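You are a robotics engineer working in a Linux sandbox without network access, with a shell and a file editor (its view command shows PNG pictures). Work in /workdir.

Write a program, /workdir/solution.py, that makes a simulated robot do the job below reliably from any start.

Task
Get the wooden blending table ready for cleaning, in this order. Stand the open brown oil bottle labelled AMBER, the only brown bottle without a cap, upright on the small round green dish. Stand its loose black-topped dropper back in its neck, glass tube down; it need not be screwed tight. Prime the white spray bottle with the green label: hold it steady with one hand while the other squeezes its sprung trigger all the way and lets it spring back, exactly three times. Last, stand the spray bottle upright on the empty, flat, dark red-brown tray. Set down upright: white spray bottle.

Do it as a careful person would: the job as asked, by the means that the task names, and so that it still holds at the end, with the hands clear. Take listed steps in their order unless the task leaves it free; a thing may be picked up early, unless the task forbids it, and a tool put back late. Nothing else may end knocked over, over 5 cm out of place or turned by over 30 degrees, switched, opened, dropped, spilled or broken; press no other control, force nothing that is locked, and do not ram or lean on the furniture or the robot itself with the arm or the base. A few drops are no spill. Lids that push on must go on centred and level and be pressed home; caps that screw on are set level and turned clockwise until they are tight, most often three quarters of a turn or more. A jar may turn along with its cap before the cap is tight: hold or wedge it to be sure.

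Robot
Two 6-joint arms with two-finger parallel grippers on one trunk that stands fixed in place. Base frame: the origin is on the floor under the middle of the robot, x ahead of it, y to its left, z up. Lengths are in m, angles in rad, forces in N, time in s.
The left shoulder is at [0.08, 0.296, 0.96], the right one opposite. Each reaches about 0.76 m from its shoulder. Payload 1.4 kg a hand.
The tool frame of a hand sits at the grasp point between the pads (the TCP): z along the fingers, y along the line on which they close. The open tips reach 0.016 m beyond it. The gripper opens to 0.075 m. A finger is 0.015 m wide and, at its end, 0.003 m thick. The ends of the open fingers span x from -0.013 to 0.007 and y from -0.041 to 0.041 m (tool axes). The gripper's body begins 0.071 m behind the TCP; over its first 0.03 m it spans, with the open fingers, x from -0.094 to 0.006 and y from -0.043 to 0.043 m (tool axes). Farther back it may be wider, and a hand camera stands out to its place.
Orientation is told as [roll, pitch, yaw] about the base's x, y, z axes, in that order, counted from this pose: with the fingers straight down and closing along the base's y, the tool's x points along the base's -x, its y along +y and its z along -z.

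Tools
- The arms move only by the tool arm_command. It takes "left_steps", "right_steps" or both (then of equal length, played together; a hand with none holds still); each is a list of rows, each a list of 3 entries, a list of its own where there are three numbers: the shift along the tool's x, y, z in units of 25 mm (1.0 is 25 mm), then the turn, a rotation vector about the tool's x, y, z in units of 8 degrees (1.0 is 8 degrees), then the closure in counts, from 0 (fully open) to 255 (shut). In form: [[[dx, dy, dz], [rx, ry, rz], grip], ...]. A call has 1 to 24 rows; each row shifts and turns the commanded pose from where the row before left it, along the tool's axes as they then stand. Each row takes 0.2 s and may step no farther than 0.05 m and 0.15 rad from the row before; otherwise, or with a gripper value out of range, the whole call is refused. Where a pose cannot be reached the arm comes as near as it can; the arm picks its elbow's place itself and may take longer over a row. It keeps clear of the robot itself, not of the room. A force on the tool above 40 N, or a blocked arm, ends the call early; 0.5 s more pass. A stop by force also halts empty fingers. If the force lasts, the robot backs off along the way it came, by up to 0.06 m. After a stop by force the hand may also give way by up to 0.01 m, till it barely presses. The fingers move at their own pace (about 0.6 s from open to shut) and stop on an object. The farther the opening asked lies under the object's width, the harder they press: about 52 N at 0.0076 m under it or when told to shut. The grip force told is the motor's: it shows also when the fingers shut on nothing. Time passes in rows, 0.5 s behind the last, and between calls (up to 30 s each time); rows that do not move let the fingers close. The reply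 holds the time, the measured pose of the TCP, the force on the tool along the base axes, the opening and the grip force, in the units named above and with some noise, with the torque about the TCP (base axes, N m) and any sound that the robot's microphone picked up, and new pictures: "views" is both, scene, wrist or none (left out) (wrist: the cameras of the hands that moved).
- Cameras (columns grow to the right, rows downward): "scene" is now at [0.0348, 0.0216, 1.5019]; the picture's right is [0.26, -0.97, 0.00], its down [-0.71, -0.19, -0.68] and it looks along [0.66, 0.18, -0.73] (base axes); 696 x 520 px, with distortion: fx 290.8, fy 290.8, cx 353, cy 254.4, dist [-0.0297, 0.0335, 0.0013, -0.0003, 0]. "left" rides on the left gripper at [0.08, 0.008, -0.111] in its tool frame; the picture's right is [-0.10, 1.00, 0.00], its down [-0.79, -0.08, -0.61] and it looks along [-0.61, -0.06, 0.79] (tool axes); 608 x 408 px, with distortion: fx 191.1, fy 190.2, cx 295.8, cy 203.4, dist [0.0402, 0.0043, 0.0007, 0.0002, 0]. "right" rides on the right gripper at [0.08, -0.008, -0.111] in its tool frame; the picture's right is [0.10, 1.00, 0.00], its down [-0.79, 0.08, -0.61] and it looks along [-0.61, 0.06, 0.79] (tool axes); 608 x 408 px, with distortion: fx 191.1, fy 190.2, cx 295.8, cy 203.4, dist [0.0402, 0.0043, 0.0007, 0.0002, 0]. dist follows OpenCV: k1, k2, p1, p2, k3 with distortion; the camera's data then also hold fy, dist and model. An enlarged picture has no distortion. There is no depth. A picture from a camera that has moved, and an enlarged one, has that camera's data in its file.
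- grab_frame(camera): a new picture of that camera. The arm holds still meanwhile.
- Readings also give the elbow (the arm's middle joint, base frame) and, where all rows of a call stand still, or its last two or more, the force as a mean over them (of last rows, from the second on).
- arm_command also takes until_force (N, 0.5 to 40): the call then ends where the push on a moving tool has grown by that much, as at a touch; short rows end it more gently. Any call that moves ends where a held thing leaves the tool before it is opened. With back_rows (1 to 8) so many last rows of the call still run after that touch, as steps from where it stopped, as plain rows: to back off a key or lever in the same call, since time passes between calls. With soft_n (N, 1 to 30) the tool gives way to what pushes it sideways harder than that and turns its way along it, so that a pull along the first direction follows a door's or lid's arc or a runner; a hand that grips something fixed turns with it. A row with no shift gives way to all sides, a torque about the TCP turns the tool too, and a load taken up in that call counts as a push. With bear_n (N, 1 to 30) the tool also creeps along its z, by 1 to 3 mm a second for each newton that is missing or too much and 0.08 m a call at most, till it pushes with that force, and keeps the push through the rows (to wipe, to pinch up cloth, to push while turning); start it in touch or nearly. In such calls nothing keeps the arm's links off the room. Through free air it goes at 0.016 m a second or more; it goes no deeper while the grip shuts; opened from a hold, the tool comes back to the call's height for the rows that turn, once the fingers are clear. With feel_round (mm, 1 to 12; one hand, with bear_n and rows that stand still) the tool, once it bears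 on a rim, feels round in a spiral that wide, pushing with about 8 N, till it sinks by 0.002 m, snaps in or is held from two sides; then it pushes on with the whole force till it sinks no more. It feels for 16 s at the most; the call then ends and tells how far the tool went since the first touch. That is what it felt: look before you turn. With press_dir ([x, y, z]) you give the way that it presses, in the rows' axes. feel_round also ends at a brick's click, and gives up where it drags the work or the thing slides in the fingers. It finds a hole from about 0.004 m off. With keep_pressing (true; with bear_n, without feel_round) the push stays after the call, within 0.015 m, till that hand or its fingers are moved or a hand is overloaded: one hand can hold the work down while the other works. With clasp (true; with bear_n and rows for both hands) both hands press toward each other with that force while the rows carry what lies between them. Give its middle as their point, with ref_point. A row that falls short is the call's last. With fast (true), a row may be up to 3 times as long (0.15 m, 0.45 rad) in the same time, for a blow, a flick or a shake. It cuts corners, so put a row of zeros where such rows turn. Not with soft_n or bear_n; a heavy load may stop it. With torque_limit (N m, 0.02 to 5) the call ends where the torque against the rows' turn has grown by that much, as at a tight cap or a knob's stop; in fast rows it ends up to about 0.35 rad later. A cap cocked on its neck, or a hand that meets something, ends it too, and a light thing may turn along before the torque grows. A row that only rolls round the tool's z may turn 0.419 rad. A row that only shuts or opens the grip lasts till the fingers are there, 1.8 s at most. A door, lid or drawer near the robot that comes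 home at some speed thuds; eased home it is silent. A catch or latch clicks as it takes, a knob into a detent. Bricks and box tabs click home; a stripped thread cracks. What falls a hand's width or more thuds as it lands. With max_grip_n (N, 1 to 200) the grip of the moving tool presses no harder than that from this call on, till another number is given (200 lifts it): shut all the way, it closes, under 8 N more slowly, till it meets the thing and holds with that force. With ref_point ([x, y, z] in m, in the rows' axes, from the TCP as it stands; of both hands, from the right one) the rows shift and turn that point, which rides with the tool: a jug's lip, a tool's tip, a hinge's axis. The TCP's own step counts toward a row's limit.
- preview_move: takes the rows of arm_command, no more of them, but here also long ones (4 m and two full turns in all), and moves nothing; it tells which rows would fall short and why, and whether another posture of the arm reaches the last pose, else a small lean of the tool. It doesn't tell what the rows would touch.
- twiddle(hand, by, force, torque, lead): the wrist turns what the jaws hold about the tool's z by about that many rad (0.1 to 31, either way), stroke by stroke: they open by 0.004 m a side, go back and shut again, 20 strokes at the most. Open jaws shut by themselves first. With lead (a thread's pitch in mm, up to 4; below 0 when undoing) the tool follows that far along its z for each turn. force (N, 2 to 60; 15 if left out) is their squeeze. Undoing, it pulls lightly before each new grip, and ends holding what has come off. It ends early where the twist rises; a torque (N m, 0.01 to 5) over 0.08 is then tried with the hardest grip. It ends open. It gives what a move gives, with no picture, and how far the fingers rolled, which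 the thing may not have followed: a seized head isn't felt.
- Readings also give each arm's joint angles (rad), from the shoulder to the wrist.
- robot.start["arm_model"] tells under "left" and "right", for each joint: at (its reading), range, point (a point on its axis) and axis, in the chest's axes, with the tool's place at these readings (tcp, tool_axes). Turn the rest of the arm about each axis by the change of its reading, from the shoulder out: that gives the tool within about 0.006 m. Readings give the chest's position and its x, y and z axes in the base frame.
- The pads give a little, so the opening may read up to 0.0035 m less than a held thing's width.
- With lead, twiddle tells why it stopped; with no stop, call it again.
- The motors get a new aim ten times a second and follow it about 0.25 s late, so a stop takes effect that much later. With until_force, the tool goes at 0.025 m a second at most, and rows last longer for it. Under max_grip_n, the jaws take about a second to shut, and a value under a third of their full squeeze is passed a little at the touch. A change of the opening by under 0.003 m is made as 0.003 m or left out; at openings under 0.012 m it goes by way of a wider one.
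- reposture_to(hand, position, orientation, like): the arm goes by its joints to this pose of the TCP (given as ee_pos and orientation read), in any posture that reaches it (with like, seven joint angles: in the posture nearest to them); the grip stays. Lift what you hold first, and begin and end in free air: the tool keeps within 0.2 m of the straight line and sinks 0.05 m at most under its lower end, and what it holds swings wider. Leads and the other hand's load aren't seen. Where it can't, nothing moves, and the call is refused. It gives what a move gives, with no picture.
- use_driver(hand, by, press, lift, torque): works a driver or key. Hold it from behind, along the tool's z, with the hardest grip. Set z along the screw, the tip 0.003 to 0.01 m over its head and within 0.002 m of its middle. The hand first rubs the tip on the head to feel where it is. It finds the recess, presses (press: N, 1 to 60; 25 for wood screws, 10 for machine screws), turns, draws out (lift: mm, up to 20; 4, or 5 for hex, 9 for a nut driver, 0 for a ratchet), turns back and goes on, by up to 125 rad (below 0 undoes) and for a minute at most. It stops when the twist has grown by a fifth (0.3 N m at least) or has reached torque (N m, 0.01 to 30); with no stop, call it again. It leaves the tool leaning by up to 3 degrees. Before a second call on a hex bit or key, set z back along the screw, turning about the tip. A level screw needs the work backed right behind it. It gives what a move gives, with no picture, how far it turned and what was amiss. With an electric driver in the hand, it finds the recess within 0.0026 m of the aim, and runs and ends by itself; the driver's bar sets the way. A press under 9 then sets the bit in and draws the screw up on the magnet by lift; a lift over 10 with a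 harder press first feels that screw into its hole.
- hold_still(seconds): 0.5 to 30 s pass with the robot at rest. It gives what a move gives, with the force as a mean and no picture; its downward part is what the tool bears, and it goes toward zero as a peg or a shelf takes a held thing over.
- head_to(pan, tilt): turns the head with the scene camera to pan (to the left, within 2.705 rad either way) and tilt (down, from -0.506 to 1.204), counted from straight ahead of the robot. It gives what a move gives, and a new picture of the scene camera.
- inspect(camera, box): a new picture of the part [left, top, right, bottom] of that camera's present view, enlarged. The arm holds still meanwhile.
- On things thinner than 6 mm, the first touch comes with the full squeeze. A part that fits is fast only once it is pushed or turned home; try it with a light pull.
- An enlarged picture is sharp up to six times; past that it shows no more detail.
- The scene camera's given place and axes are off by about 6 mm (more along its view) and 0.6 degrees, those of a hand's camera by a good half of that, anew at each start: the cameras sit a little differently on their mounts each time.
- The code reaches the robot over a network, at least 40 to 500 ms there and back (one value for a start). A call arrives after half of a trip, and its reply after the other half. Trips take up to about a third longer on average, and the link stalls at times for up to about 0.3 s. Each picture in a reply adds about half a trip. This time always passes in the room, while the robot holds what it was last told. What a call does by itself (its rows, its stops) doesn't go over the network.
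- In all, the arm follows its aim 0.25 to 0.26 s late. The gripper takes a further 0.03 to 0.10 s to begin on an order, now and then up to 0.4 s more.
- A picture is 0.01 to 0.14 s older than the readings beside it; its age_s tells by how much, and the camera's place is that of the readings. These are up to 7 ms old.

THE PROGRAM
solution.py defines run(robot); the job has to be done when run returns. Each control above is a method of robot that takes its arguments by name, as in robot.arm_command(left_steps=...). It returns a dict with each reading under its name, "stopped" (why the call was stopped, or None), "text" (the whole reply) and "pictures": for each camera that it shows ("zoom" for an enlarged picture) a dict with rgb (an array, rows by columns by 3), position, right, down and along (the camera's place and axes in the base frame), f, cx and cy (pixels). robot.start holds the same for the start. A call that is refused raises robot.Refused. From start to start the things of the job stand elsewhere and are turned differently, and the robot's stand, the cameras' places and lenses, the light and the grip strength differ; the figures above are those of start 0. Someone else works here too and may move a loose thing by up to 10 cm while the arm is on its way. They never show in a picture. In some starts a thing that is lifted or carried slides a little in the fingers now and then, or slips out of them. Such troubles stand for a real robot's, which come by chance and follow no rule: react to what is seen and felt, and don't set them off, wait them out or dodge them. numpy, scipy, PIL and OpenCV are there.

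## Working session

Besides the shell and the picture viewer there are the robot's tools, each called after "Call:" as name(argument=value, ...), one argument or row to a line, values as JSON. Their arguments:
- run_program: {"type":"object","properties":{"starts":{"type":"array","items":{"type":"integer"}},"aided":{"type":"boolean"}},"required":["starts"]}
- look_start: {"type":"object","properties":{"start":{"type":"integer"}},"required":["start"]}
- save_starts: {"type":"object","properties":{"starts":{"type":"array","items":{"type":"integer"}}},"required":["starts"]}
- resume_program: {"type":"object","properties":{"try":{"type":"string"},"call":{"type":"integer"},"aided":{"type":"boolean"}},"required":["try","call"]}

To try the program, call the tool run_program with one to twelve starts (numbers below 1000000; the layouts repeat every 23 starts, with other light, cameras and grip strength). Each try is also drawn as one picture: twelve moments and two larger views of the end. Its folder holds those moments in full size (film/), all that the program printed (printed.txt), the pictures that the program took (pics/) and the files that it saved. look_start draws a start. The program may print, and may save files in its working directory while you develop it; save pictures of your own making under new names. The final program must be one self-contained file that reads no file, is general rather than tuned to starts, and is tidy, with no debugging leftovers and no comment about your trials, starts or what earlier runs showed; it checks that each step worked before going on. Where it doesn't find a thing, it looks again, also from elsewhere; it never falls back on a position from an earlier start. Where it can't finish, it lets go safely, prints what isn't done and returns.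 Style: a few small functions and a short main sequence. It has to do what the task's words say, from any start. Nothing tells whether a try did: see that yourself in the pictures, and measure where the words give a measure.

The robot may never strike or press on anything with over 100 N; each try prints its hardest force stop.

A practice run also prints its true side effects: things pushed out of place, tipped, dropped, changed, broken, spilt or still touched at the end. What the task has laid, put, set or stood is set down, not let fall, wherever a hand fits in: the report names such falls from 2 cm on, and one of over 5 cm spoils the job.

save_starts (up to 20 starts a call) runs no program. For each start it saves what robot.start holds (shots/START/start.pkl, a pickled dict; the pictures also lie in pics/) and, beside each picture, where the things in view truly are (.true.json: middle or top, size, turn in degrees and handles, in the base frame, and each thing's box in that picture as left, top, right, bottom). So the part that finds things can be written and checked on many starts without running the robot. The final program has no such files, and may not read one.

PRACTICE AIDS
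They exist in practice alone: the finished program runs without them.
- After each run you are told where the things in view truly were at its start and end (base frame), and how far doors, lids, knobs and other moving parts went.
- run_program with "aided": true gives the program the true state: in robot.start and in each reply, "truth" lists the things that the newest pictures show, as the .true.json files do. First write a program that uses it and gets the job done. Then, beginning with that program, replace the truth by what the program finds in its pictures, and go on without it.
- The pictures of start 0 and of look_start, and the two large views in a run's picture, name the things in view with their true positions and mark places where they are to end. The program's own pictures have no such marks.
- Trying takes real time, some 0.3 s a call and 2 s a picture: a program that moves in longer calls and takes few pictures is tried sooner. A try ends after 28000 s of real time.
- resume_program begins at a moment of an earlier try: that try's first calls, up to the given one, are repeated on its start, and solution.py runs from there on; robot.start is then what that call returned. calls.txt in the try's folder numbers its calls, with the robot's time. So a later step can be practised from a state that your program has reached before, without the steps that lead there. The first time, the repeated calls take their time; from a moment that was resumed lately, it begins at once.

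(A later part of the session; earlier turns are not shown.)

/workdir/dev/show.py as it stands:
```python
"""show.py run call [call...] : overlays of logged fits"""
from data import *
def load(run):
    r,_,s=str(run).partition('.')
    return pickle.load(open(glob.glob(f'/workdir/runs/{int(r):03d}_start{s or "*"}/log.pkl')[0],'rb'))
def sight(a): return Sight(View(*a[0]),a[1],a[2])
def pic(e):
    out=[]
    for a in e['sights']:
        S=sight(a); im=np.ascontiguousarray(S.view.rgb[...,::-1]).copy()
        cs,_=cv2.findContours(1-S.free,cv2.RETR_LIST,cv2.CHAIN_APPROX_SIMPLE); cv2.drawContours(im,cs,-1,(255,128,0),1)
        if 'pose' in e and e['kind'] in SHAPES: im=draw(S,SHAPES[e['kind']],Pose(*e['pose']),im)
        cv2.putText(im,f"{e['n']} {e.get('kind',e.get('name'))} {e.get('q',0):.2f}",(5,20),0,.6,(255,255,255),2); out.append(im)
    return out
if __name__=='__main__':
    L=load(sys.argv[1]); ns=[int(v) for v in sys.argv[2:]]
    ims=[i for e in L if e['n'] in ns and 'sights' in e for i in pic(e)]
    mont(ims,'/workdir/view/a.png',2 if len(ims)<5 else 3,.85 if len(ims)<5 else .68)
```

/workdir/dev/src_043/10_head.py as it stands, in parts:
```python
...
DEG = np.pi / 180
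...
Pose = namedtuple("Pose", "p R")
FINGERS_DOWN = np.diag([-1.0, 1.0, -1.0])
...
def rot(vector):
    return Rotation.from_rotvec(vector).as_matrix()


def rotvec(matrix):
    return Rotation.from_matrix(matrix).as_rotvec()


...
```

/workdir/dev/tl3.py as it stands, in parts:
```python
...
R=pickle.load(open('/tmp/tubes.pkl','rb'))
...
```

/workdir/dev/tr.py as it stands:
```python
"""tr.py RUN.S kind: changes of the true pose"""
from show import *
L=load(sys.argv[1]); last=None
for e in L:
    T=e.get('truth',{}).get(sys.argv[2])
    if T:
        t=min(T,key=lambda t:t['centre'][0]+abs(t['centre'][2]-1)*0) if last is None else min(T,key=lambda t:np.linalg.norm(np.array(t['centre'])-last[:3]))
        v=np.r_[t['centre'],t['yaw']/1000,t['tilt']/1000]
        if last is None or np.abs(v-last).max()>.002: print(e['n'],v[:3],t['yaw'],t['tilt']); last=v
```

Call:
run_program(
  starts=[5000,5001,5002,5003,5004,5005,5006,5007,5008,5009,5010,5011],
  aided=true,
)

```text
start 5000: the program ran to its end; ended at 356 s after 389 calls; force stops 0; side effects: none; picture: runs/044_start5000/film.png
truly, at the start (base frame, m): dropper bottle middle [0.673, 0.177, 0.977], turned -136.0 degrees; card dish middle [0.418, 0.333, 0.935], turned -137.0 degrees; trigger bottle of glass cleaner middle [0.466, 0.123, 1.065], turned 32.0 degrees; spray bottle trigger middle [0.435, 0.103, 1.155], turned to -0.0 degrees (shut 0.0, open 20.0); card tray middle [0.554, -0.151, 0.936], turned -171.0 degrees; dropper cap middle [0.662, 0.357, 1.004], turned -43.0 degrees; dropper bottle middle [0.662, 0.357, 0.977], turned -43.0 degrees; dropper cap middle [0.668, 0.406, 1.004], turned -133.0 degrees; dropper bottle middle [0.668, 0.406, 0.977], turned -133.0 degrees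; dropper cap middle [0.668, 0.459, 1.004], turned 72.0 degrees; dropper bottle middle [0.668, 0.459, 0.977], turned 72.0 degrees; dropper cap middle [0.627, 0.601, 1.004], turned -126.0 degrees; dropper bottle middle [0.627, 0.601, 0.977], turned -126.0 degrees
truly, at the end (base frame, m): dropper bottle middle [0.411, 0.324, 0.981], turned -110.0 degrees; card dish middle [0.418, 0.333, 0.935], turned -137.0 degrees; dropper cap middle [0.411, 0.324, 1.01], turned 147.0 degrees; trigger bottle of glass cleaner middle [0.544, -0.154, 1.071], turned 8.0 degrees; spray bottle trigger middle [0.508, -0.159, 1.161], turned to -0.0 degrees (shut 0.0, open 20.0); card tray middle [0.554, -0.151, 0.936], turned -171.0 degrees
truly, parts that move: spray bottle trigger turns from 0 (shut) to 20 (open) degrees: -0 at the start, -0 to 20 on the way, -0 at the end; balance power switch turns from -10 (shut) to 10 (open) degrees: -10 at the start, -10 to -10 on the way, -10 at the end
the bottle has been moved
Done.

start 5001: the program ran to its end; ended at 323 s after 272 calls; force stops 0; side effects: none; picture: runs/044_start5001/film.png
truly, at the start (base frame, m): dropper bottle middle [0.636, 0.187, 0.977], turned -33.0 degrees; card dish middle [0.431, 0.185, 0.935], turned -167.0 degrees; dropper cap middle [0.57, 0.3, 0.985], turned -90.0 degrees; trigger bottle of glass cleaner middle [0.433, 0.012, 1.065], turned 35.0 degrees; spray bottle trigger middle [0.403, -0.009, 1.155], turned to -0.0 degrees (shut 0.0, open 20.0); card tray middle [0.609, -0.127, 0.936], turned 57.0 degrees; dropper bottle middle [0.677, 0.501, 0.977], turned -126.0 degrees; dropper cap middle [0.677, 0.501, 1.004], turned -126.0 degrees; dropper bottle middle [0.718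, 0.359, 0.977], turned 72.0 degrees; dropper bottle middle [0.681, 0.555, 0.977], turned 167.0 degrees; dropper bottle middle [0.718, 0.306, 0.977], turned -133.0 degrees; dropper bottle middle [0.712, 0.257, 0.977], turned -43.0 degrees; blotter stand middle [0.74, -0.25, 0.95], turned -90.0 degrees; dropper cap middle [0.718, 0.359, 1.004], turned 72.0 degrees
truly, at the end (base frame, m): dropper bottle middle [0.433, 0.182, 0.981], turned -66.0 degrees; card dish middle [0.431, 0.185, 0.935], turned -167.0 degrees; dropper cap middle [0.433, 0.182, 1.01], turned -143.0 degrees; trigger bottle of glass cleaner middle [0.605, -0.127, 1.071], turned 59.0 degrees; spray bottle trigger middle [0.586, -0.159, 1.161], turned to -0.0 degrees (shut 0.0, open 20.0); card tray middle [0.609, -0.127, 0.936], turned 57.0 degrees
truly, parts that move: spray bottle trigger turns from 0 (shut) to 20 (open) degrees: -0 at the start, -0 to 20 on the way, -0 at the end
Done.

start 5002: the program ran to its end; ended at 377 s after 323 calls; force stops 0; side effects: none; picture: runs/044_start5002/film.png
truly, at the start (base frame, m): dropper bottle middle [0.644, 0.179, 0.977], turned -80.0 degrees; card dish middle [0.455, 0.234, 0.935], turned -131.0 degrees; dropper cap middle [0.57, 0.3, 0.985], turned -90.0 degrees; trigger bottle of glass cleaner middle [0.562, 0.023, 1.065], turned 103.0 degrees; spray bottle trigger middle [0.57, -0.013, 1.155], turned to -0.0 degrees (shut 0.0, open 20.0); card tray middle [0.473, -0.235, 0.936], turned 3.0 degrees; dropper bottle middle [0.712, 0.257, 0.977], turned -43.0 degrees; dropper bottle middle [0.718, 0.306, 0.977], turned -133.0 degrees; dropper bottle middle [0.718, 0.359, 0.977], turned 72.0 degrees; dropper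 bottle middle [0.677, 0.501, 0.977], turned -126.0 degrees; dropper cap middle [0.712, 0.257, 1.004], turned -43.0 degrees; dropper cap middle [0.718, 0.306, 1.004], turned -133.0 degrees; dropper cap middle [0.718, 0.359, 1.004], turned 72.0 degrees; dropper cap middle [0.677, 0.501, 1.004], turned -126.0 degrees
truly, at the end (base frame, m): dropper bottle middle [0.46, 0.234, 0.981], turned -90.0 degrees; card dish middle [0.455, 0.234, 0.935], turned -131.0 degrees; dropper cap middle [0.46, 0.234, 1.01], turned -104.0 degrees; trigger bottle of glass cleaner middle [0.468, -0.234, 1.071], turned 3.0 degrees; spray bottle trigger middle [0.432, -0.236, 1.161], turned to -0.0 degrees (shut 0.0, open 20.0); card tray middle [0.473, -0.235, 0.936], turned 3.0 degrees
truly, parts that move: spray bottle trigger turns from 0 (shut) to 20 (open) degrees: -0 at the start, -0 to 20 on the way, -0 at the end
Done.

start 5003: the program ran to its end; ended at 308 s after 345 calls; force stops 0; side effects: none; picture: runs/044_start5003/film.png
truly, at the start (base frame, m): dropper bottle middle [0.707, 0.025, 0.977], turned 87.0 degrees; card dish middle [0.426, 0.075, 0.935], turned 79.0 degrees; dropper cap middle [0.57, 0.2, 0.985], turned -90.0 degrees; trigger bottle of glass cleaner middle [0.483, -0.069, 1.065], turned -105.0 degrees; spray bottle trigger middle [0.492, -0.033, 1.155], turned to -0.0 degrees (shut 0.0, open 20.0); card tray middle [0.529, -0.234, 0.936], turned -84.0 degrees; dropper bottle middle [0.677, 0.401, 0.977], turned -126.0 degrees; dropper cap middle [0.677, 0.401, 1.004], turned -126.0 degrees; dropper bottle middle [0.681, 0.455, 0.977], turned 167.0 degrees; dropper bottle middle [0.718, 0.259, 0.977], turned 72.0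 degrees; dropper cap middle [0.681, 0.455, 1.004], turned 167.0 degrees; dropper bottle middle [0.718, 0.206, 0.977], turned -133.0 degrees; dropper cap middle [0.718, 0.259, 1.004], turned 72.0 degrees; dropper bottle middle [0.712, 0.157, 0.977], turned -43.0 degrees; dropper cap middle [0.718, 0.206, 1.004], turned -133.0 degrees; blotter stand middle [0.74, -0.35, 0.95], turned -90.0 degrees
truly, at the end (base frame, m): dropper bottle middle [0.454, 0.048, 0.981], turned 102.0 degrees; card dish middle [0.455, 0.06, 0.935], turned 81.0 degrees; dropper cap middle [0.454, 0.048, 1.01], turned -150.0 degrees; trigger bottle of glass cleaner middle [0.527, -0.235, 1.071], turned -83.0 degrees; spray bottle trigger middle [0.523, -0.198, 1.161], turned to -0.0 degrees (shut 0.0, open 20.0); card tray middle [0.529, -0.234, 0.936], turned -84.0 degrees
truly, parts that move: spray bottle trigger turns from 0 (shut) to 20 (open) degrees: -0 at the start, -0 to 20 on the way, -0 at the end
Done.

start 5004: the program ran to its end; ended at 461 s after 377 calls; force stops 0; side effects: none; picture: runs/044_start5004/film.png
truly, at the start (base frame, m): dropper bottle middle [0.641, 0.285, 0.977], turned -26.0 degrees; card dish middle [0.481, 0.383, 0.935], turned -32.0 degrees; trigger bottle of glass cleaner middle [0.33, 0.244, 1.065], turned 44.0 degrees; spray bottle trigger middle [0.304, 0.219, 1.155], turned to -0.0 degrees (shut 0.0, open 20.0); card tray middle [0.505, 0.034, 0.936], turned 112.0 degrees; dropper cap middle [0.612, 0.457, 1.004], turned -43.0 degrees; dropper bottle middle [0.612, 0.457, 0.977], turned -43.0 degrees; dropper cap middle [0.618, 0.506, 1.004], turned -133.0 degrees; dropper bottle middle [0.618, 0.506,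 0.977], turned -133.0 degrees; dropper cap middle [0.618, 0.559, 1.004], turned 72.0 degrees; dropper bottle middle [0.618, 0.559, 0.977], turned 72.0 degrees; dropper bottle middle [0.716, 0.4, 0.994], turned 146.0 degrees; dropper bottle middle [0.716, 0.349, 0.994], turned -145.0 degrees; dropper bottle middle [0.713, 0.457, 0.994], turned 170.0 degrees; dropper cap middle [0.577, 0.701, 1.004], turned -126.0 degrees; dropper bottle middle [0.577, 0.701, 0.977], turned -126.0 degrees
truly, at the end (base frame, m): dropper bottle middle [0.481, 0.373, 0.981], turned -36.0 degrees; card dish middle [0.481, 0.383, 0.935], turned -32.0 degrees; dropper cap middle [0.481, 0.373, 1.01], turned -172.0 degrees; trigger bottle of glass cleaner middle [0.501, 0.032, 1.071], turned 107.0 degrees; spray bottle trigger middle [0.512, -0.003, 1.161], turned to -0.0 degrees (shut 0.0, open 20.0); card tray middle [0.505, 0.034, 0.936], turned 112.0 degrees; dropper cap middle [0.612, 0.457, 1.004], turned -43.0 degrees; dropper cap middle [0.618, 0.506, 1.004], turned -133.0 degrees; dropper bottle middle [0.612, 0.457, 0.977], turned -43.0 degrees; dropper cap middle [0.618, 0.559, 1.004], turned 72.0 degrees; dropper bottle middle [0.618, 0.506, 0.977], turned -133.0 degrees; dropper bottle middle [0.618, 0.559, 0.977], turned 72.0 degrees
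truly, parts that move: spray bottle trigger turns from 0 (shut) to 20 (open) degrees: -0 at the start, -0 to 20 on the way, -0 at the end
the left arm was stopped: stopped in row 1 (left hand): the held thing left the tool; the commanded pose is now the measured one
Done.

start 5005: the program ran to its end; ended at 323 s after 315 calls; force stops 0; side effects: none; picture: runs/044_start5005/film.png
truly, at the start (base frame, m): dropper bottle middle [0.679, 0.155, 0.977], turned 9.0 degrees; card dish middle [0.5, 0.196, 0.935], turned -73.0 degrees; dropper cap middle [0.57, 0.3, 0.985], turned -90.0 degrees; trigger bottle of glass cleaner middle [0.522, 0.052, 1.065], turned -63.0 degrees; spray bottle trigger middle [0.505, 0.085, 1.155], turned to -0.0 degrees (shut 0.0, open 20.0); card tray middle [0.468, -0.155, 0.936], turned -30.0 degrees; dropper bottle middle [0.712, 0.257, 0.977], turned -43.0 degrees; dropper bottle middle [0.718, 0.306, 0.977], turned -133.0 degrees; dropper bottle middle [0.718, 0.359, 0.977], turned 72.0 degrees; dropper cap middle [0.712, 0.257, 1.004], turned -43.0 degrees; dropper bottle middle [0.677, 0.501, 0.977], turned -126.0 degrees; dropper cap middle [0.718, 0.306, 1.004], turned -133.0 degrees; dropper cap middle [0.718, 0.359, 1.004], turned 72.0 degrees; blotter stand middle [0.74, -0.25, 0.95], turned -90.0 degrees; dropper cap middle [0.677, 0.501, 1.004], turned -126.0 degrees
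truly, at the end (base frame, m): dropper bottle middle [0.499, 0.196, 0.981], turned 10.0 degrees; card dish middle [0.5, 0.196, 0.935], turned -73.0 degrees; dropper cap middle [0.499, 0.196, 1.01], turned -117.0 degrees; trigger bottle of glass cleaner middle [0.464, -0.151, 1.071], turned -28.0 degrees; spray bottle trigger middle [0.432, -0.134, 1.161], turned to -0.0 degrees (shut 0.0, open 20.0); card tray middle [0.468, -0.155, 0.936], turned -30.0 degrees
truly, parts that move: spray bottle trigger turns from 0 (shut) to 20 (open) degrees: -0 at the start, -0 to 20 on the way, -0 at the end
Done.

start 5006: the program ran to its end; ended at 406 s after 326 calls; force stops 0; side effects: none; picture: runs/044_start5006/film.png
truly, at the start (base frame, m): dropper bottle middle [0.607, 0.165, 0.977], turned 3.0 degrees; card dish middle [0.428, 0.142, 0.935], turned -5.0 degrees; dropper cap middle [0.57, 0.3, 0.985], turned -90.0 degrees; trigger bottle of glass cleaner middle [0.467, 0.032, 1.065], turned -170.0 degrees; card tray middle [0.534, -0.218, 0.936], turned -158.0 degrees; dropper bottle middle [0.712, 0.257, 0.977], turned -43.0 degrees; dropper bottle middle [0.718, 0.306, 0.977], turned -133.0 degrees; dropper cap middle [0.712, 0.257, 1.004], turned -43.0 degrees; dropper bottle middle [0.718, 0.359, 0.977], turned 72.0 degrees; blotter stand middle [0.74, -0.25, 0.95], turned -90.0 degrees; dropper cap middle [0.718, 0.306, 1.004], turned -133.0 degrees
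truly, at the end (base frame, m): dropper bottle middle [0.429, 0.144, 0.981], turned -17.0 degrees; card dish middle [0.428, 0.142, 0.935], turned -5.0 degrees; dropper cap middle [0.429, 0.144, 1.01], turned -163.0 degrees; trigger bottle of glass cleaner middle [0.531, -0.217, 1.071], turned -159.0 degrees; spray bottle trigger middle [0.565, -0.203, 1.161], turned to -0.0 degrees (shut 0.0, open 20.0); card tray middle [0.534, -0.218, 0.936], turned -158.0 degrees
truly, parts that move: spray bottle trigger turns from 0 (shut) to 20 (open) degrees: -0 at the start, -0 to 20 on the way, -0 at the end
Done.

start 5007: the program ran to its end; ended at 452 s after 505 calls; force stops 0; side effects: none; picture: runs/044_start5007/film.png
truly, at the start (base frame, m): dropper bottle middle [0.623, 0.106, 0.977], turned 15.0 degrees; card dish middle [0.464, 0.067, 0.935], turned -125.0 degrees; dropper cap middle [0.57, 0.2, 0.985], turned -90.0 degrees; trigger bottle of glass cleaner middle [0.544, -0.059, 1.065], turned -167.0 degrees; spray bottle trigger middle [0.58, -0.051, 1.155], turned to -0.0 degrees (shut 0.0, open 20.0); card tray middle [0.467, -0.224, 0.936], turned -5.0 degrees; dropper bottle middle [0.677, 0.401, 0.977], turned -126.0 degrees; dropper cap middle [0.677, 0.401, 1.004], turned -126.0 degrees; dropper bottle middle [0.681, 0.455, 0.977], turned 167.0 degrees; dropper bottle middle [0.718, 0.259, 0.977], turned 72.0 degrees; dropper cap middle [0.681, 0.455, 1.004], turned 167.0 degrees; dropper bottle middle [0.718, 0.206, 0.977], turned -133.0 degrees; dropper cap middle [0.718, 0.259, 1.004], turned 72.0 degrees; dropper bottle middle [0.712, 0.157, 0.977], turned -43.0 degrees; dropper cap middle [0.718, 0.206, 1.004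], turned -133.0 degrees
truly, at the end (base frame, m): dropper bottle middle [0.472, 0.064, 0.981], turned -25.0 degrees; card dish middle [0.464, 0.066, 0.935], turned -126.0 degrees; dropper cap middle [0.472, 0.064, 1.01], turned -22.0 degrees; trigger bottle of glass cleaner middle [0.466, -0.224, 1.071], turned 175.0 degrees; spray bottle trigger middle [0.503, -0.228, 1.161], turned to -0.0 degrees (shut 0.0, open 20.0); card tray middle [0.467, -0.224, 0.936], turned -5.0 degrees
truly, parts that move: spray bottle trigger turns from 0 (shut) to 20 (open) degrees: -0 at the start, -0 to 20 on the way, -0 at the end
the bottle is not in front of the hand
the bottle is not to be seen
the bottle is not in front of the hand
Done.

start 5008: the program ran to its end; ended at 396 s after 384 calls; force stops 0; side effects: none; picture: runs/044_start5008/film.png
truly, at the start (base frame, m): dropper bottle middle [0.651, -0.124, 0.977], turned -169.0 degrees; card dish middle [0.434, -0.123, 0.935], turned -30.0 degrees; dropper cap middle [0.57, 0.1, 0.985], turned -90.0 degrees; trigger bottle of glass cleaner middle [0.559, -0.191, 1.065], turned 77.0 degrees; spray bottle trigger middle [0.551, -0.227, 1.155], turned to -0.0 degrees (shut 0.0, open 20.0); card tray middle [0.542, -0.374, 0.936], turned 129.0 degrees; dropper bottle middle [0.677, 0.301, 0.977], turned -126.0 degrees; dropper bottle middle [0.681, 0.355, 0.977], turned 167.0 degrees; dropper cap middle [0.677, 0.301, 1.004], turned -126.0 degrees; dropper cap middle [0.681, 0.355, 1.004], turned 167.0 degrees; dropper bottle middle [0.725, 0.395, 0.977], turned -73.0 degrees; dropper bottle middle [0.718, 0.159, 0.977], turned 72.0 degrees; dropper cap middle [0.725, 0.395, 1.004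], turned -73.0 degrees
truly, at the end (base frame, m): dropper bottle middle [0.434, -0.123, 0.981], turned -169.0 degrees; card dish middle [0.434, -0.123, 0.935], turned -30.0 degrees; dropper cap middle [0.434, -0.123, 1.01], turned -164.0 degrees; trigger bottle of glass cleaner middle [0.538, -0.372, 1.071], turned 125.0 degrees; spray bottle trigger middle [0.56, -0.402, 1.161], turned to -0.0 degrees (shut 0.0, open 20.0); card tray middle [0.542, -0.374, 0.936], turned 129.0 degrees
truly, parts that move: spray bottle trigger turns from 0 (shut) to 20 (open) degrees: -0 at the start, -0 to 20 on the way, -0 at the end
Done.

start 5009: the program ran to its end; ended at 306 s after 323 calls; force stops 0; side effects: none; picture: runs/044_start5009/film.png
truly, at the start (base frame, m): dropper bottle middle [0.662, 0.207, 0.977], turned 51.0 degrees; card dish middle [0.443, 0.225, 0.935], turned 56.0 degrees; dropper cap middle [0.52, 0.35, 0.985], turned -90.0 degrees; trigger bottle of glass cleaner middle [0.502, 0.099, 1.065], turned -169.0 degrees; card tray middle [0.447, -0.078, 0.936], turned -121.0 degrees; dropper cap middle [0.662, 0.307, 1.004], turned -43.0 degrees; dropper bottle middle [0.662, 0.307, 0.977], turned -43.0 degrees; dropper cap middle [0.668, 0.356, 1.004], turned -133.0 degrees; dropper bottle middle [0.668, 0.356, 0.977], turned -133.0 degrees; dropper cap middle [0.668, 0.409, 1.004], turned 72.0 degrees; dropper bottle middle [0.668, 0.409, 0.977], turned 72.0 degrees; dropper cap middle [0.627, 0.551, 1.004], turned -126.0 degrees; dropper bottle middle [0.627, 0.551, 0.977], turned -126.0 degrees; dropper cap middle [0.723, 0.448, 1.004], turned 142.0 degrees; dropper bottle middle [0.723, 0.448, 0.977], turned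 142.0 degrees; dropper cap middle [0.631, 0.605, 1.004], turned 167.0 degrees
truly, at the end (base frame, m): dropper bottle middle [0.448, 0.223, 0.981], turned 55.0 degrees; card dish middle [0.443, 0.225, 0.935], turned 56.0 degrees; dropper cap middle [0.448, 0.223, 1.01], turned -124.0 degrees; trigger bottle of glass cleaner middle [0.447, -0.075, 1.071], turned -118.0 degrees; spray bottle trigger middle [0.464, -0.043, 1.161], turned to -0.0 degrees (shut 0.0, open 20.0); card tray middle [0.447, -0.078, 0.936], turned -121.0 degrees
truly, parts that move: spray bottle trigger turns from 0 (shut) to 20 (open) degrees: -0 at the start, -0 to 20 on the way, -0 at the end
Done.

start 5010: the program ran to its end; ended at 289 s after 252 calls; force stops 0; side effects: none; picture: runs/044_start5010/film.png
truly, at the start (base frame, m): dropper bottle middle [0.698, 0.139, 0.977], turned -122.0 degrees; card dish middle [0.584, 0.16, 0.935], turned -59.0 degrees; dropper cap middle [0.57, 0.3, 0.985], turned -90.0 degrees; trigger bottle of glass cleaner middle [0.438, -0.004, 1.065], turned 149.0 degrees; spray bottle trigger middle [0.47, -0.023, 1.155], turned to -0.0 degrees (shut 0.0, open 20.0); card tray middle [0.561, -0.224, 0.936], turned 135.0 degrees; dropper bottle middle [0.712, 0.257, 0.977], turned -43.0 degrees; dropper bottle middle [0.718, 0.306, 0.977], turned -133.0 degrees; dropper bottle middle [0.718, 0.359, 0.977], turned 72.0 degrees; dropper bottle middle [0.677, 0.501, 0.977], turned -126.0 degrees; dropper cap middle [0.712, 0.257, 1.004], turned -43.0 degrees; dropper cap middle [0.718, 0.306, 1.004], turned -133.0 degrees; dropper cap middle [0.718, 0.359, 1.004], turned 72.0 degrees; blotter stand middle [0.74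, -0.25, 0.95], turned -90.0 degrees; dropper cap middle [0.677, 0.501, 1.004], turned -126.0 degrees
truly, at the end (base frame, m): dropper bottle middle [0.586, 0.157, 0.981], turned -129.0 degrees; card dish middle [0.584, 0.16, 0.935], turned -59.0 degrees; dropper cap middle [0.586, 0.157, 1.01], turned -129.0 degrees; trigger bottle of glass cleaner middle [0.555, -0.223, 1.071], turned 132.0 degrees; spray bottle trigger middle [0.58, -0.251, 1.161], turned to -0.0 degrees (shut 0.0, open 20.0); card tray middle [0.561, -0.224, 0.936], turned 135.0 degrees
truly, parts that move: spray bottle trigger turns from 0 (shut) to 20 (open) degrees: -0 at the start, -0 to 20 on the way, -0 at the end
Done.

start 5011: the program ran to its end; ended at 244 s after 271 calls; force stops 0; side effects: none; picture: runs/044_start5011/film.png
truly, at the start (base frame, m): dropper bottle middle [0.664, 0.05, 0.977], turned 103.0 degrees; card dish middle [0.496, 0.067, 0.935], turned -121.0 degrees; dropper cap middle [0.52, 0.25, 0.985], turned -90.0 degrees; trigger bottle of glass cleaner middle [0.542, -0.069, 1.065], turned 66.0 degrees; spray bottle trigger middle [0.527, -0.103, 1.155], turned to -0.0 degrees (shut 0.0, open 20.0); card tray middle [0.403, -0.141, 0.936], turned -99.0 degrees; dropper cap middle [0.627, 0.451, 1.004], turned -126.0 degrees; dropper bottle middle [0.627, 0.451, 0.977], turned -126.0 degrees; dropper cap middle [0.668, 0.309, 1.004], turned 72.0 degrees; dropper cap middle [0.668, 0.256, 1.004], turned -133.0 degrees; dropper bottle middle [0.668, 0.309, 0.977], turned 72.0 degrees; dropper cap middle [0.662, 0.207, 1.004], turned -43.0 degrees; dropper bottle middle [0.668, 0.256, 0.977], turned -133.0 degrees; dropper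 bottle middle [0.662, 0.207, 0.977], turned -43.0 degrees; dropper cap middle [0.631, 0.505, 1.004], turned 167.0 degrees; dropper bottle middle [0.631, 0.505, 0.977], turned 167.0 degrees
truly, at the end (base frame, m): dropper bottle middle [0.495, 0.067, 0.981], turned 104.0 degrees; card dish middle [0.496, 0.067, 0.935], turned -121.0 degrees; dropper cap middle [0.495, 0.067, 1.01], turned 168.0 degrees; trigger bottle of glass cleaner middle [0.403, -0.142, 1.071], turned 75.0 degrees; spray bottle trigger middle [0.393, -0.177, 1.161], turned to -0.0 degrees (shut 0.0, open 20.0); card tray middle [0.403, -0.141, 0.936], turned -99.0 degrees; dropper cap middle [0.627, 0.451, 1.004], turned -126.0 degrees; dropper cap middle [0.631, 0.505, 1.004], turned 167.0 degrees; dropper bottle middle [0.627, 0.451, 0.977], turned -126.0 degrees
truly, parts that move: spray bottle trigger turns from 0 (shut) to 20 (open) degrees: -0 at the start, -0 to 20 on the way, -0 at the end
Done.
```

```bash
cd /workdir; cd dev; echo 5003; python tr.py 44.5003 dish; grep -E "PLAN|SETBACK|COLLAR|lower" ../runs/044_start5003/log.txt | cut -c1-130; echo 5007;  python tr.py 44.5007 bottle | tail -12; grep -E "PLAN|SETBACK|COLLAR|SURVEY" ../runs/044_start5007/log.txt | cut -c1-130
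```

```text
5003
4 [0.426 0.075 0.935] 79.0 0
85 [0.455 0.06  0.935] 81.0 0
#19 t13 PLAN bottle -> dish left z0.056 p25 h340->330 [0.69  0.028] [0.413 0.077]
#76 t64 lower from [-0.8 -1.3 18.2]
#78 t68 lowered to [ 42.7 -19.6   0. ]
#90 t80 PLAN bottle -> dish left z0.056 p35 h310->330 [0.459 0.057] [0.443 0.062]
#130 t109 lower from [-0.   0.7 18.1]
#133 t113 lowered to [ -2.6 -16.2   0. ]
#144 t124 PLAN dropper -> bottle left z0.076 p35 h10->-50 [0.557 0.201] [0.444 0.051]
#214 t176 COLLAR True true [ 0.  0. 29.] 0 0
#277 t244 PLAN spray -> tray right z0.187 p0 h-0->21 [ 0.476 -0.071] [ 0.518 -0.229]
#331 t291 lower from [ 1.2  0.4 19.3]
#333 t298 lowered to [ 1.2 -0.5 -0. ]
5007
39 [0.587 0.098 0.991] 4.0 2
44 [0.545 0.082 1.008] -9.0 1
47 [0.503 0.072 1.005] -22.0 1
49 [0.464 0.064 1.006] -35.0 1
56 [0.463 0.066 0.998] -36.0 1
67 [0.469 0.066 0.981] -35.0 0
139 [0.46  0.056 0.983] -26.0 9
272 [0.462 0.057 1.008] -26.0 0
274 [0.461 0.061 1.018] -25.0 2
282 [0.468 0.064 0.994] -24.0 7
290 [0.465 0.061 0.995] -25.0 5
301 [0.472 0.064 0.981] -25.0 0
#9 t9 SURVEY unseen [] gone [] fallen [] edge 0.375 clutter 26
#20 t14 SURVEY unseen [] gone [] fallen [] edge 0.38 clutter 25
#20 t14 PLAN bottle -> dish left z0.056 p30 h20->-30 [0.618 0.114] [0.458 0.075]
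#71 t60 SURVEY unseen [] gone [] fallen [] edge 0.38 clutter 25
#71 t60 PLAN dropper -> bottle left z0.076 p30 h10->-40 [0.563 0.206] [0.464 0.073]
#139 t119 SETBACK the bottle is not in front of the hand
#159 t128 SURVEY unseen ['bottle'] gone ['bottle'] fallen [] edge 0.38 clutter 25
#191 t155 SETBACK the bottle is not to be seen
#206 t156 SURVEY unseen ['bottle'] gone ['bottle'] fallen [] edge 0.38 clutter 27
#239 t190 SETBACK the bottle is not in front of the hand
#249 t201 SURVEY unseen [] gone [] fallen [] edge 0.38 clutter 28
#249 t201 PLAN bottle -> dish left z0.056 p35 h329->330 [0.457 0.055] [0.459 0.073]
#305 t250 SURVEY unseen [] gone [] fallen [] edge 0.385 clutter 26
#325 t268 COLLAR True true [ 0.  0. 29.] 0 0
#334 t277 SURVEY unseen [] gone [] fallen [] edge 0.38 clutter 28
#334 t277 PLAN spray -> None right z0.065 p20 h13->30 [ 0.537 -0.053] [ 0.45 -0.09]
#390 t336 SURVEY unseen [] gone [] fallen [] edge 0.38 clutter 26
#445 t395 SURVEY unseen [] gone [] fallen [] edge 0.38 clutter 27
#445 t395 PLAN spray -> tray right z0.065 p20 h30->-5 [ 0.447 -0.089] [ 0.46  -0.214]
#505 t451 SURVEY unseen [] gone [] fallen [] edge 0.38 clutter 28
```

```bash
cd /workdir/dev; echo 5000; python tr.py 44.5000 bottle | tail -7; grep -E "PLAN|SETBACK|COLLAR|lower" ../runs/044_start5000/log.txt | cut -c1-130; grep -E "fit spray|REL" ../runs/044_start5000/log.txt | tail -9 | cut -c1-150; echo; grep -h "COLLAR" ../runs/044_*/log.txt | awk '{print $4}' | tr '\n' ' ' | sed 's/True/T\n/g; s/False/f/g' | tr -d ' ' | tr '\n' ' '
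```

```text
5000
125 [0.5   0.264 1.003] -137.0 1
128 [0.463 0.302 1.008] -136.0 1
130 [0.419 0.332 1.005] -135.0 1
140 [0.42  0.334 0.995] -136.0 1
149 [0.418 0.333 0.981] -136.0 0
230 [0.411 0.327 0.982] -110.0 3
244 [0.411 0.324 0.981] -110.0 0
#26 t13 PLAN spray -> None right z0.065 p20 h32->15 [0.465 0.118] [ 0.405 -0.21 ]
#79 t68 lower from [-0.4 -0.4 17.3]
#82 t75 lowered to [-3.4 -1.   0. ]
#94 t85 PLAN bottle -> dish left z0.056 p30 h0->-0 [0.673 0.171] [0.419 0.325]
#141 t127 lower from [ 1.5  0.8 16.3]
#143 t129 lowered to [-0.2  0.2  0. ]
#153 t137 PLAN dropper -> bottle left z0.076 p45 h0->-10 [0.518 0.389] [0.418 0.324]
#213 t185 COLLAR False true [ 0.  0. 38.] 17 0
#231 t200 COLLAR False true [ 0.  2. 29.] 3 3
#245 t211 COLLAR False true [ 0.  0. 29.] 0 0
#246 t211 SETBACK the bottle has been moved
#272 t234 COLLAR True true [ 0.  0. 29.] 0 0
#331 t296 PLAN spray -> tray right z0.065 p20 h12->9 [ 0.402 -0.214] [ 0.55  -0.154]
#373 t336 lower from [ 2.6  0.7 14. ]
#376 t343 lowered to [-4.5 -2.1 -0. ]
#362 t327   fit spray q0.80 -guess [ 0.1 -0.1  0.2] -true [ 1.4 -1.4 -1.7] lean 1.7/1 yaw -168/-167
#366 t330   fit spray q0.83 -guess [ 0.6 -2.5 -5.3] -true [ 3.4 -2.9 -3.2] lean 2.3/2 yaw -169/-169
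#366 t330   fit spray q0.84 -guess [ 0.4 -0.2  0.4] -true [ 1.  -2.3 -1.3] lean 2.5/2 yaw -169/-169
#366 t330 REL est [ -1.3   2.5 169.3] err [ 4.7  0.5 -1.7]
#373 t336   fit spray q0.87 -guess [ 1.6  0.3 -8.1] -true [ 6.8 -4.  -6. ] lean 0.7/1 yaw -171/-171
#373 t336   fit spray q0.87 -guess [ 0.7 -0.4  0.4] -true [ 3.9 -3.2 -3.6] lean 0.4/1 yaw -171/-171
#373 t336 REL est [  3.5   0.6 147. ] err [ 7.5 -0.4 -4. ]
#378 t343   fit spray q0.86 -guess [ 1.5  1.4 -0.5] -true [ 2.2 -2.8 -2.4] lean 0.5/0 yaw -172/-172
#385 t354   fit spray q0.87 -guess [-4.6 -4.3 -2.9] -true [ 1.6 -4.  -4.5] lean 0.1/0 yaw -172/-172

fffT fT fT T fT T fT T T T T fT 
```

```bash
cd /workdir/dev; cat v8.py; python v8.py 44.5003 37 84 left | cut -c1-170; python v8.py 44.5003 104 136 left | cut -c1-170
```

```text
"""v8.py RUN a b side: command minus reading, relative to call a"""
from show import *
a,b,side=int(sys.argv[2]),int(sys.argv[3]),sys.argv[4]; C=None
for e in load(sys.argv[1]):
    if e['what']=='cmd' and a<=e['n']<=b and e['side']==side:
        r=e['r']; R=Rotation.from_euler('xyz',r[side+'_orientation']).as_matrix()@FINGERS_DOWN; P=Pose(np.array(r[side+'_ee_pos']),R)
        if C is None: C=P
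        else:
            for d,w,g in e['rows']: C=Pose(C.p+C.R@np.array(d)*.025,C.R@rot(np.array(w)*8*DEG))
        st=stance_of(P)
        print(e['n'],len(e['rows']),st[:3],(st[3:]/DEG).round(1),'slack',((C.p-P.p)*1000).round(1),(rotvec(P.R.T@C.R)/DEG).round(1),'F',r[side+'_force'],r[side+'_width'])
37 3 [0.708 0.026 0.998] [-19.3  22.8] slack [0. 0. 0.] [0. 0. 0.] F [13.6, -7.3, 2.7] 0.0749
38 1 [0.704 0.024 0.994] [-19.3  23.6] slack [1.1 0.5 2.3] [ 0.2 -0.4 -0.1] F [-1.3, 1.4, -1.8] 0.0749
39 1 [0.705 0.024 0.999] [-19.7  23.1] slack [ 1.5  1.  -1. ] [-0.  -0.3 -0.1] F [5.5, -1.6, 0.3] 0.0749
40 1 [0.706 0.026 0.993] [-19.4  23.3] slack [0.7 0.2 2.1] [ 0.  -0.4 -0.2] F [14.5, -6.4, 2.3] 0.0749
41 1 [0.705 0.026 0.993] [-19.5  23.6] slack [ 2.1 -0.1  1.5] [-0.1 -0.7 -0.2] F [-6.8, 2.8, -2.7] 0.0426
42 2 [0.704 0.026 1.022] [-19.5  22. ] slack [  3.2  -0.2 -15.7] [-0.1  0.9 -0.1] F [-8.5, 4.7, -1.6] 0.0426
43 1 [0.705 0.026 1.011] [-19.5  24. ] slack [ 3.2  0.2 -5.3] [-0.1  0.5 -0.2] F [5.8, -2.6, -1.1] 0.0426
44 2 [0.705 0.026 1.01 ] [-19.5  24.2] slack [ 3.5 -0.1  6.3] [-0.1 -0.1 -0.2] F [1.7, -0.5, -0.1] 0.0426
45 2 [0.702 0.028 1.012] [-19.4  25.1] slack [ 6.8 -2.  15.8] [ 0.1 -1.6 -0.3] F [-1.1, -0.5, 0.8] 0.0426
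46 3 [0.702 0.027 0.993] [-19.6  24.8] slack [ 3.2  0.9 13.9] [-0.1 -1.3 -0.3] F [11.5, -5.1, 1.6] 0.0422
49 2 [0.701 0.028 1.023] [-19.6  22.9] slack [ 4.   0.4 -4.7] [-0.2  0.6 -0.2] F [-8.2, 4.2, -1.7] 0.0422
50 1 [0.699 0.028 1.006] [-19.5  26. ] slack [ 6.3 -0.1  7.4] [-0.1 -0.6 -0.3] F [-8.2, 3.5, -2.4] 0.0422
51 2 [0.702 0.028 1.017] [-19.4  24.7] slack [ 6.5 -1.1  9.1] [-0.  -0.5 -0.2] F [0.1, -0.5, -1.1] 0.0422
52 5 [0.695 0.029 1.006] [-19.4  26.8] slack [-48.2  22.4  22.9] [ 0.5 -2.4 -0.3] F [10.0, -4.1, 0.3] 0.0422
55 2 [0.694 0.031 1.032] [-19.5  25.2] slack [-46.3  20.7   8.2] [ 0.4 -0.8 -0.2] F [-0.3, -0.2, 0.9] 0.0422
56 2 [0.694 0.03  1.028] [-19.6  25.5] slack [-45.   19.5  -0.6] [ 0.2  0.5 -0.2] F [0.9, -0.1, -1.1] 0.0422
57 1 [0.693 0.031 1.026] [-19.5  25.8] slack [-43.2  17.4  -7.5] [ 0.1  1.6 -0.1] F [-2.6, 0.6, 1.6] 0.0422
58 1 [0.693 0.03  1.029] [-19.6  25.5] slack [-41.1  16.1 -17. ] [-0.2  2.9 -0.1] F [-2.2, 0.0, -0.3] 0.0422
59 2 [0.689 0.033 1.029] [-19.5  26.6] slack [-40.7  16.6  -1.1] [-0.   1.8 -0.1] F [6.4, -3.3, -1.4] 0.0422
60 9 [0.58  0.078 1.02 ] [-20.   24.8] slack [-40.5  17.3  -1. ] [ 0.1  1.7 -0.1] F [6.2, -3.2, 0.6] 0.0422
63 6 [0.506 0.072 1.017] [-24.5  23.8] slack [-42.9  16.2   1.6] [0.2 2.  0. ] F [4.3, -2.0, 0.4] 0.0418
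66 6 [0.427 0.074 1.019] [-29.7  23.1] slack [-41.6  15.    2.7] [ 0.2  2.2 -0.4] F [3.9, -1.8, -0.1] 0.0418
71 1 [0.425 0.072 1.015] [-29.9  23.2] slack [-41.3  13.6  -2.1] [ 0.   2.7 -0.4] F [0.6, 0.5, 2.7] 0.0418
72 1 [0.424 0.07  1.011] [-30.1  23.4] slack [-40.4  14.2  -2.7] [-0.2  3.1 -0.6] F [0.9, 0.4, 2.2] 0.0418
73 1 [0.424 0.07  1.01 ] [-29.8  23.5] slack [-39.7  14.8  -2.6] [-0.4  3.3 -0.5] F [-1.0, 1.1, -0.4] 0.0418
77 3 [0.426 0.07  0.999] [-29.3  24.2] slack [-40.2  15.5  -3.6] [-0.1  2.8 -0.6] F [0.5, -0.6, 1.5] 0.0418
78 9 [0.466 0.053 0.995] [-29.5  20.6] slack [-38.1  17.2  -3.6] [ 0.2  2.3 -0.3] F [-5.1, 2.4, -1.0] 0.0418
79 1 [0.466 0.052 0.996] [-29.5  20.4] slack [-38.9  17.6  -4.4] [ 0.1  2.6 -0.3] F [-3.6, 1.6, -0.9] 0.0749
80 1 [0.466 0.052 0.996] [-29.5  20.4] slack [-39.   17.6  -4.5] [ 0.1  2.6 -0.3] F [-3.1, 1.6, -0.5] 0.0749
81 10 [0.405 0.09  1.046] [-29.6  18.7] slack [-42.2  17.4  -3.3] [ 0.1  4.2 -0.5] F [5.1, -3.7, 2.2] 0.0749
82 9 [0.235 0.193 1.144] [-30.4  29.2] slack [-34.4  13.7  11. ] [-0.1  3.6 -0.4] F [-3.1, -2.8, -4.4] 0.0749
83 13 [0.246 0.393 1.151] [30.5 39.4] slack [-35.4  14.5  15.9] [-2.2  2.5  1.7] F [1.0, -1.6, -0.5] 0.0749
104 1 [0.466 0.049 0.996] [-49.5  33.5] slack [0. 0. 0.] [0. 0. 0.] F [-0.8, 1.4, 0.4] 0.0448
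105 2 [0.464 0.051 0.997] [-49.5  34.5] slack [ 1.6 -1.4 11.3] [-0.3 -1.   0.4] F [-0.2, -0.9, -2.5] 0.0448
106 2 [0.464 0.051 1.003] [-49.4  34.8] slack [ 3.  -3.2 15.9] [-0.5 -2.2  0.9] F [-4.8, 1.9, -4.4] 0.0448
107 3 [0.466 0.05  1.025] [-49.5  33.3] slack [ 2.  -3.1 14.9] [-0.3 -2.   0.7] F [-0.4, 0.1, -2.5] 0.0448
110 4 [0.458 0.053 1.027] [-40.2  33. ] slack [ 1.9 -3.  10.8] [-0.6 -1.8  0.1] F [6.4, -3.8, 2.0] 0.0448
113 5 [0.453 0.056 1.025] [-29.1  33.4] slack [-0.1 -2.8  9.9] [-0.1 -1.9 -0. ] F [3.6, -1.6, 1.0] 0.0448
118 2 [0.455 0.055 1.019] [-29.1  32.2] slack [ 0.8 -2.7  4.5] [ 0.2 -1.3 -0. ] F [5.2, -3.0, 2.4] 0.0448
119 1 [0.453 0.055 1.016] [-29.6  32.4] slack [ 2.6 -2.   2. ] [-0.1 -0.8  0. ] F [0.4, 0.5, 0.0] 0.0448
120 1 [0.454 0.056 1.014] [-29.5  32.7] slack [ 3.7 -1.8  1.8] [-0.3 -0.7  0. ] F [-1.5, 0.8, -0.1] 0.0448
124 1 [0.455 0.057 1.012] [-29.2  33. ] slack [ 4.9 -0.8  3.3] [-0.4 -0.5 -0. ] F [-2.5, 1.2, -0.6] 0.0448
125 1 [0.455 0.057 1.011] [-29.2  33.5] slack [ 6.  -0.1  5.3] [-0.4 -0.8 -0.1] F [-4.3, 0.6, -2.0] 0.0448
126 1 [0.456 0.059 1.012] [-29.   33.5] slack [ 6.  -1.1  6.4] [-0.2 -1.1  0. ] F [-3.3, 2.7, -2.4] 0.0448
127 1 [0.457 0.059 1.013] [-29.1  33.4] slack [ 5.7 -1.9  6.5] [-0.2 -1.3  0.1] F [-3.7, 1.1, -2.2] 0.0448
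131 3 [0.459 0.056 1.006] [-29.   32.7] slack [ 4.1 -0.6  1.3] [-0.  -0.9  0. ] F [0.5, 0.1, 1.4] 0.0448
132 2 [0.457 0.058 0.999] [-29.   33.3] slack [ 3.9 -0.9  3. ] [ 0.2 -1.  -0. ] F [0.1, -1.9, 2.2] 0.0448
133 5 [0.454 0.043 0.996] [-29.3  32.1] slack [-0.2 -2.1 -6.8] [ 0.2  0.7 -0.3] F [-1.4, 1.5, 5.1] 0.0448
134 1 [0.454 0.044 0.997] [-29.3  32.1] slack [-0.7 -2.7 -7.2] [ 0.2  0.7 -0.3] F [0.0, 0.5, 0.8] 0.0749
135 1 [0.454 0.044 0.997] [-29.3  32.1] slack [-0.7 -2.7 -7.2] [ 0.2  0.7 -0.3] F [-1.0, 0.3, 0.3] 0.0749
136 10 [0.392 0.078 1.039] [-29.3  32.8] slack [-2.8  0.4  1.3] [-0.2 -0.   0.2] F [3.2, -1.1, 0.6] 0.0749
```

```bash
cd /workdir/dev; python - <<'E'
from show import *
L=load('44.5003')
for e in L:
    if e['what']=='cmd' and e['n'] in (51,52): print(e['n'],np.array([r[0] for r in e['rows']]).round(2).tolist(),e['r']['text'][:700].replace('\n',' | '),'\n',list(e['r']))
import re,collections
C=collections.Counter()
for d in sorted(glob.glob('/workdir/runs/04[2-4]_*')+glob.glob('/workdir/runs/03[89]_*')):
    for e in pickle.load(open(d+'/log.pkl','rb')):
        if e['what']=='cmd':
            t=e['r']['text']; first=t.split('time_s')[0]
            C[re.sub(r'-?[\d.]+','#',first)[:260]]+=1
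for k,v in C.most_common(14): print(v,repr(k))
E
```

```text
51 [[-0.24, 0.0, -0.05], [-0.24, 0.0, -0.05]] time_s: 48.8 | left_ee_pos: [0.7017, 0.0282, 1.0167] | left_orientation: [-0.03, -1.14, -0.312] | left_force: [0.1, -0.5, -1.1] | left_torque: [0.05, 0.04, 0.03] | left_width: 0.0422 | left_gripper_force: 16.8 | left_joint angles: [0.412, 1.178, 0.0, 0.243, 0.581, 1.632, 0.042] | left_elbow: [0.3019, 0.1941, 1.061] | right_ee_pos: [0.232, -0.3989, 1.1483] | right_orientation: [-0.004, -0.862, -0.518] | right_force: [-0.8, 1.1, -1.3] | right_torque: [0.03, 0.05, -0.02] | right_width: 0.0749 | right_gripper_force: 0.0 | right_joint angles: [-0.52, -0.661, 0.0, 1.733, 1.206, 1.573, 0.0] | right_elbow: [-0.0631, -0.229, 1.168] | left joints allow a turn about the tool's z of: [0.0, 0.0] | chest position: [0.0001, -0.0001, 0.9599] |  
 ['stopped', 'text', 'time_s', 'left_ee_pos', 'left_orientation', 'left_force', 'left_torque', 'left_width', 'left_gripper_force', 'left_joint angles', 'left_elbow', 'right_ee_pos', 'right_orientation', 'right_force', 'right_torque', 'right_width', 'right_gripper_force', 'right_joint angles', 'right_elbow', "left joints allow a turn about the tool's z of", 'chest position', 'chest axes', 'head pan, tilt']
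52 [[0.04, -0.05, -0.27], [0.26, 0.04, -0.6], [0.31, 0.05, -0.72], [0.26, 0.04, -0.6], [0.11, 0.02, -0.25]] time_s: 49.8 | left_ee_pos: [0.6954, 0.029, 1.0055] | left_orientation: [-0.028, -1.103, -0.314] | left_force: [10.0, -4.1, 0.3] | left_torque: [0.07, 0.1, -0.01] | left_width: 0.0422 | left_gripper_force: 16.2 | left_joint angles: [0.414, 1.091, 0.0, 0.435, 0.515, 1.63, 0.045] | left_elbow: [0.2929, 0.198, 1.0818] | left hand out of reach, approached as far as the arm can: row 2 (row 2: joint 3 at its end (1 is at the shoulder); short by 0.014 m and 0.0 rad) | right_ee_pos: [0.2321, -0.3989, 1.1483] | right_orientation: [-0.004, -0.862, -0.518] | right_force: [-0.4, 1.5, -1.3] | right_torque: [0.04, 0.03, -0.03] | right_width: 0.0749 | right_gripper_force: 0.0 | right_joint angles: [-0.52, -0.661, 0.0, 1.733, 1.206, 1.573 
 ['stopped', 'text', 'time_s', 'left_ee_pos', 'left_orientation', 'left_force', 'left_torque', 'left_width', 'left_gripper_force', 'left_joint angles', 'left_elbow', 'left hand out of reach, approached as far as the arm can', 'right_ee_pos', 'right_orientation', 'right_force', 'right_torque', 'right_width', 'right_gripper_force', 'right_joint angles', 'right_elbow', "left joints allow a turn about the tool's z of", 'chest position', 'chest axes', 'head pan, tilt']
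8289 ''
```

```bash
cd /workdir/dev; python - <<'E'
from show import *
import re,collections
K=collections.Counter()
for d in sorted(glob.glob('/workdir/runs/04[2-4]_*')+glob.glob('/workdir/runs/03[89]_*')):
    last={}; out=[]
    for e in pickle.load(open(d+'/log.pkl','rb')):
        if e['what']=='cmd':
            r,side=e['r'],e['side']; R=Rotation.from_euler('xyz',r[side+'_orientation']).as_matrix()@FINGERS_DOWN; P=Pose(np.array(r[side+'_ee_pos']),R)
            for k in r:
                if not re.match(r'(left|right)_|chest|head |time_s|text|stopped|.*joints allow',k): K[k]+=1
            k=[k for k in r if 'reach' in k]
            if k and side in last:
                C=last[side]
                for dd,w,g in e['rows']: C=Pose(C.p+C.R@np.array(dd)*.025,C.R@rot(np.array(w)*8*DEG))
                out.append(f"{e['n']}[{len(e['rows'])}r w{r[side+'_width']*1000:.0f} miss{np.linalg.norm(C.p-P.p)*1000:.0f}/{np.linalg.norm(rotvec(P.R.T@C.R))/DEG:.0f}] "+re.sub(r'\(1 is.*?\)|at its end|short by| and|row ','',r[k[0]])[:60])
            last[side]=P
    if out: print(d.split('/')[-1][1:],len(out),*out[:4],sep='\n   ')
print(K)
E
```

```text
38_start187268
   1
   113[5r w27 miss9/0] 4 (4: joint 4  ;  0.006 m 0.0 rad)
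44_start5003
   5
   44[2r w43 miss12/1] 1 (1: the arm is stretched;  0.006 m 0.0 rad)
   52[5r w42 miss61/2] 2 (2: joint 3  ;  0.014 m 0.0 rad)
   56[2r w42 miss9/1] 1 (1: the arm is stretched;  0.006 m 0.017 rad)
   57[1r w42 miss7/1] 1 (1: the arm is stretched;  0.006 m 0.017 rad)
Counter({'stops so far': 191, 'heard': 106, 'left hand out of reach, approached as far as the arm can': 6})
```

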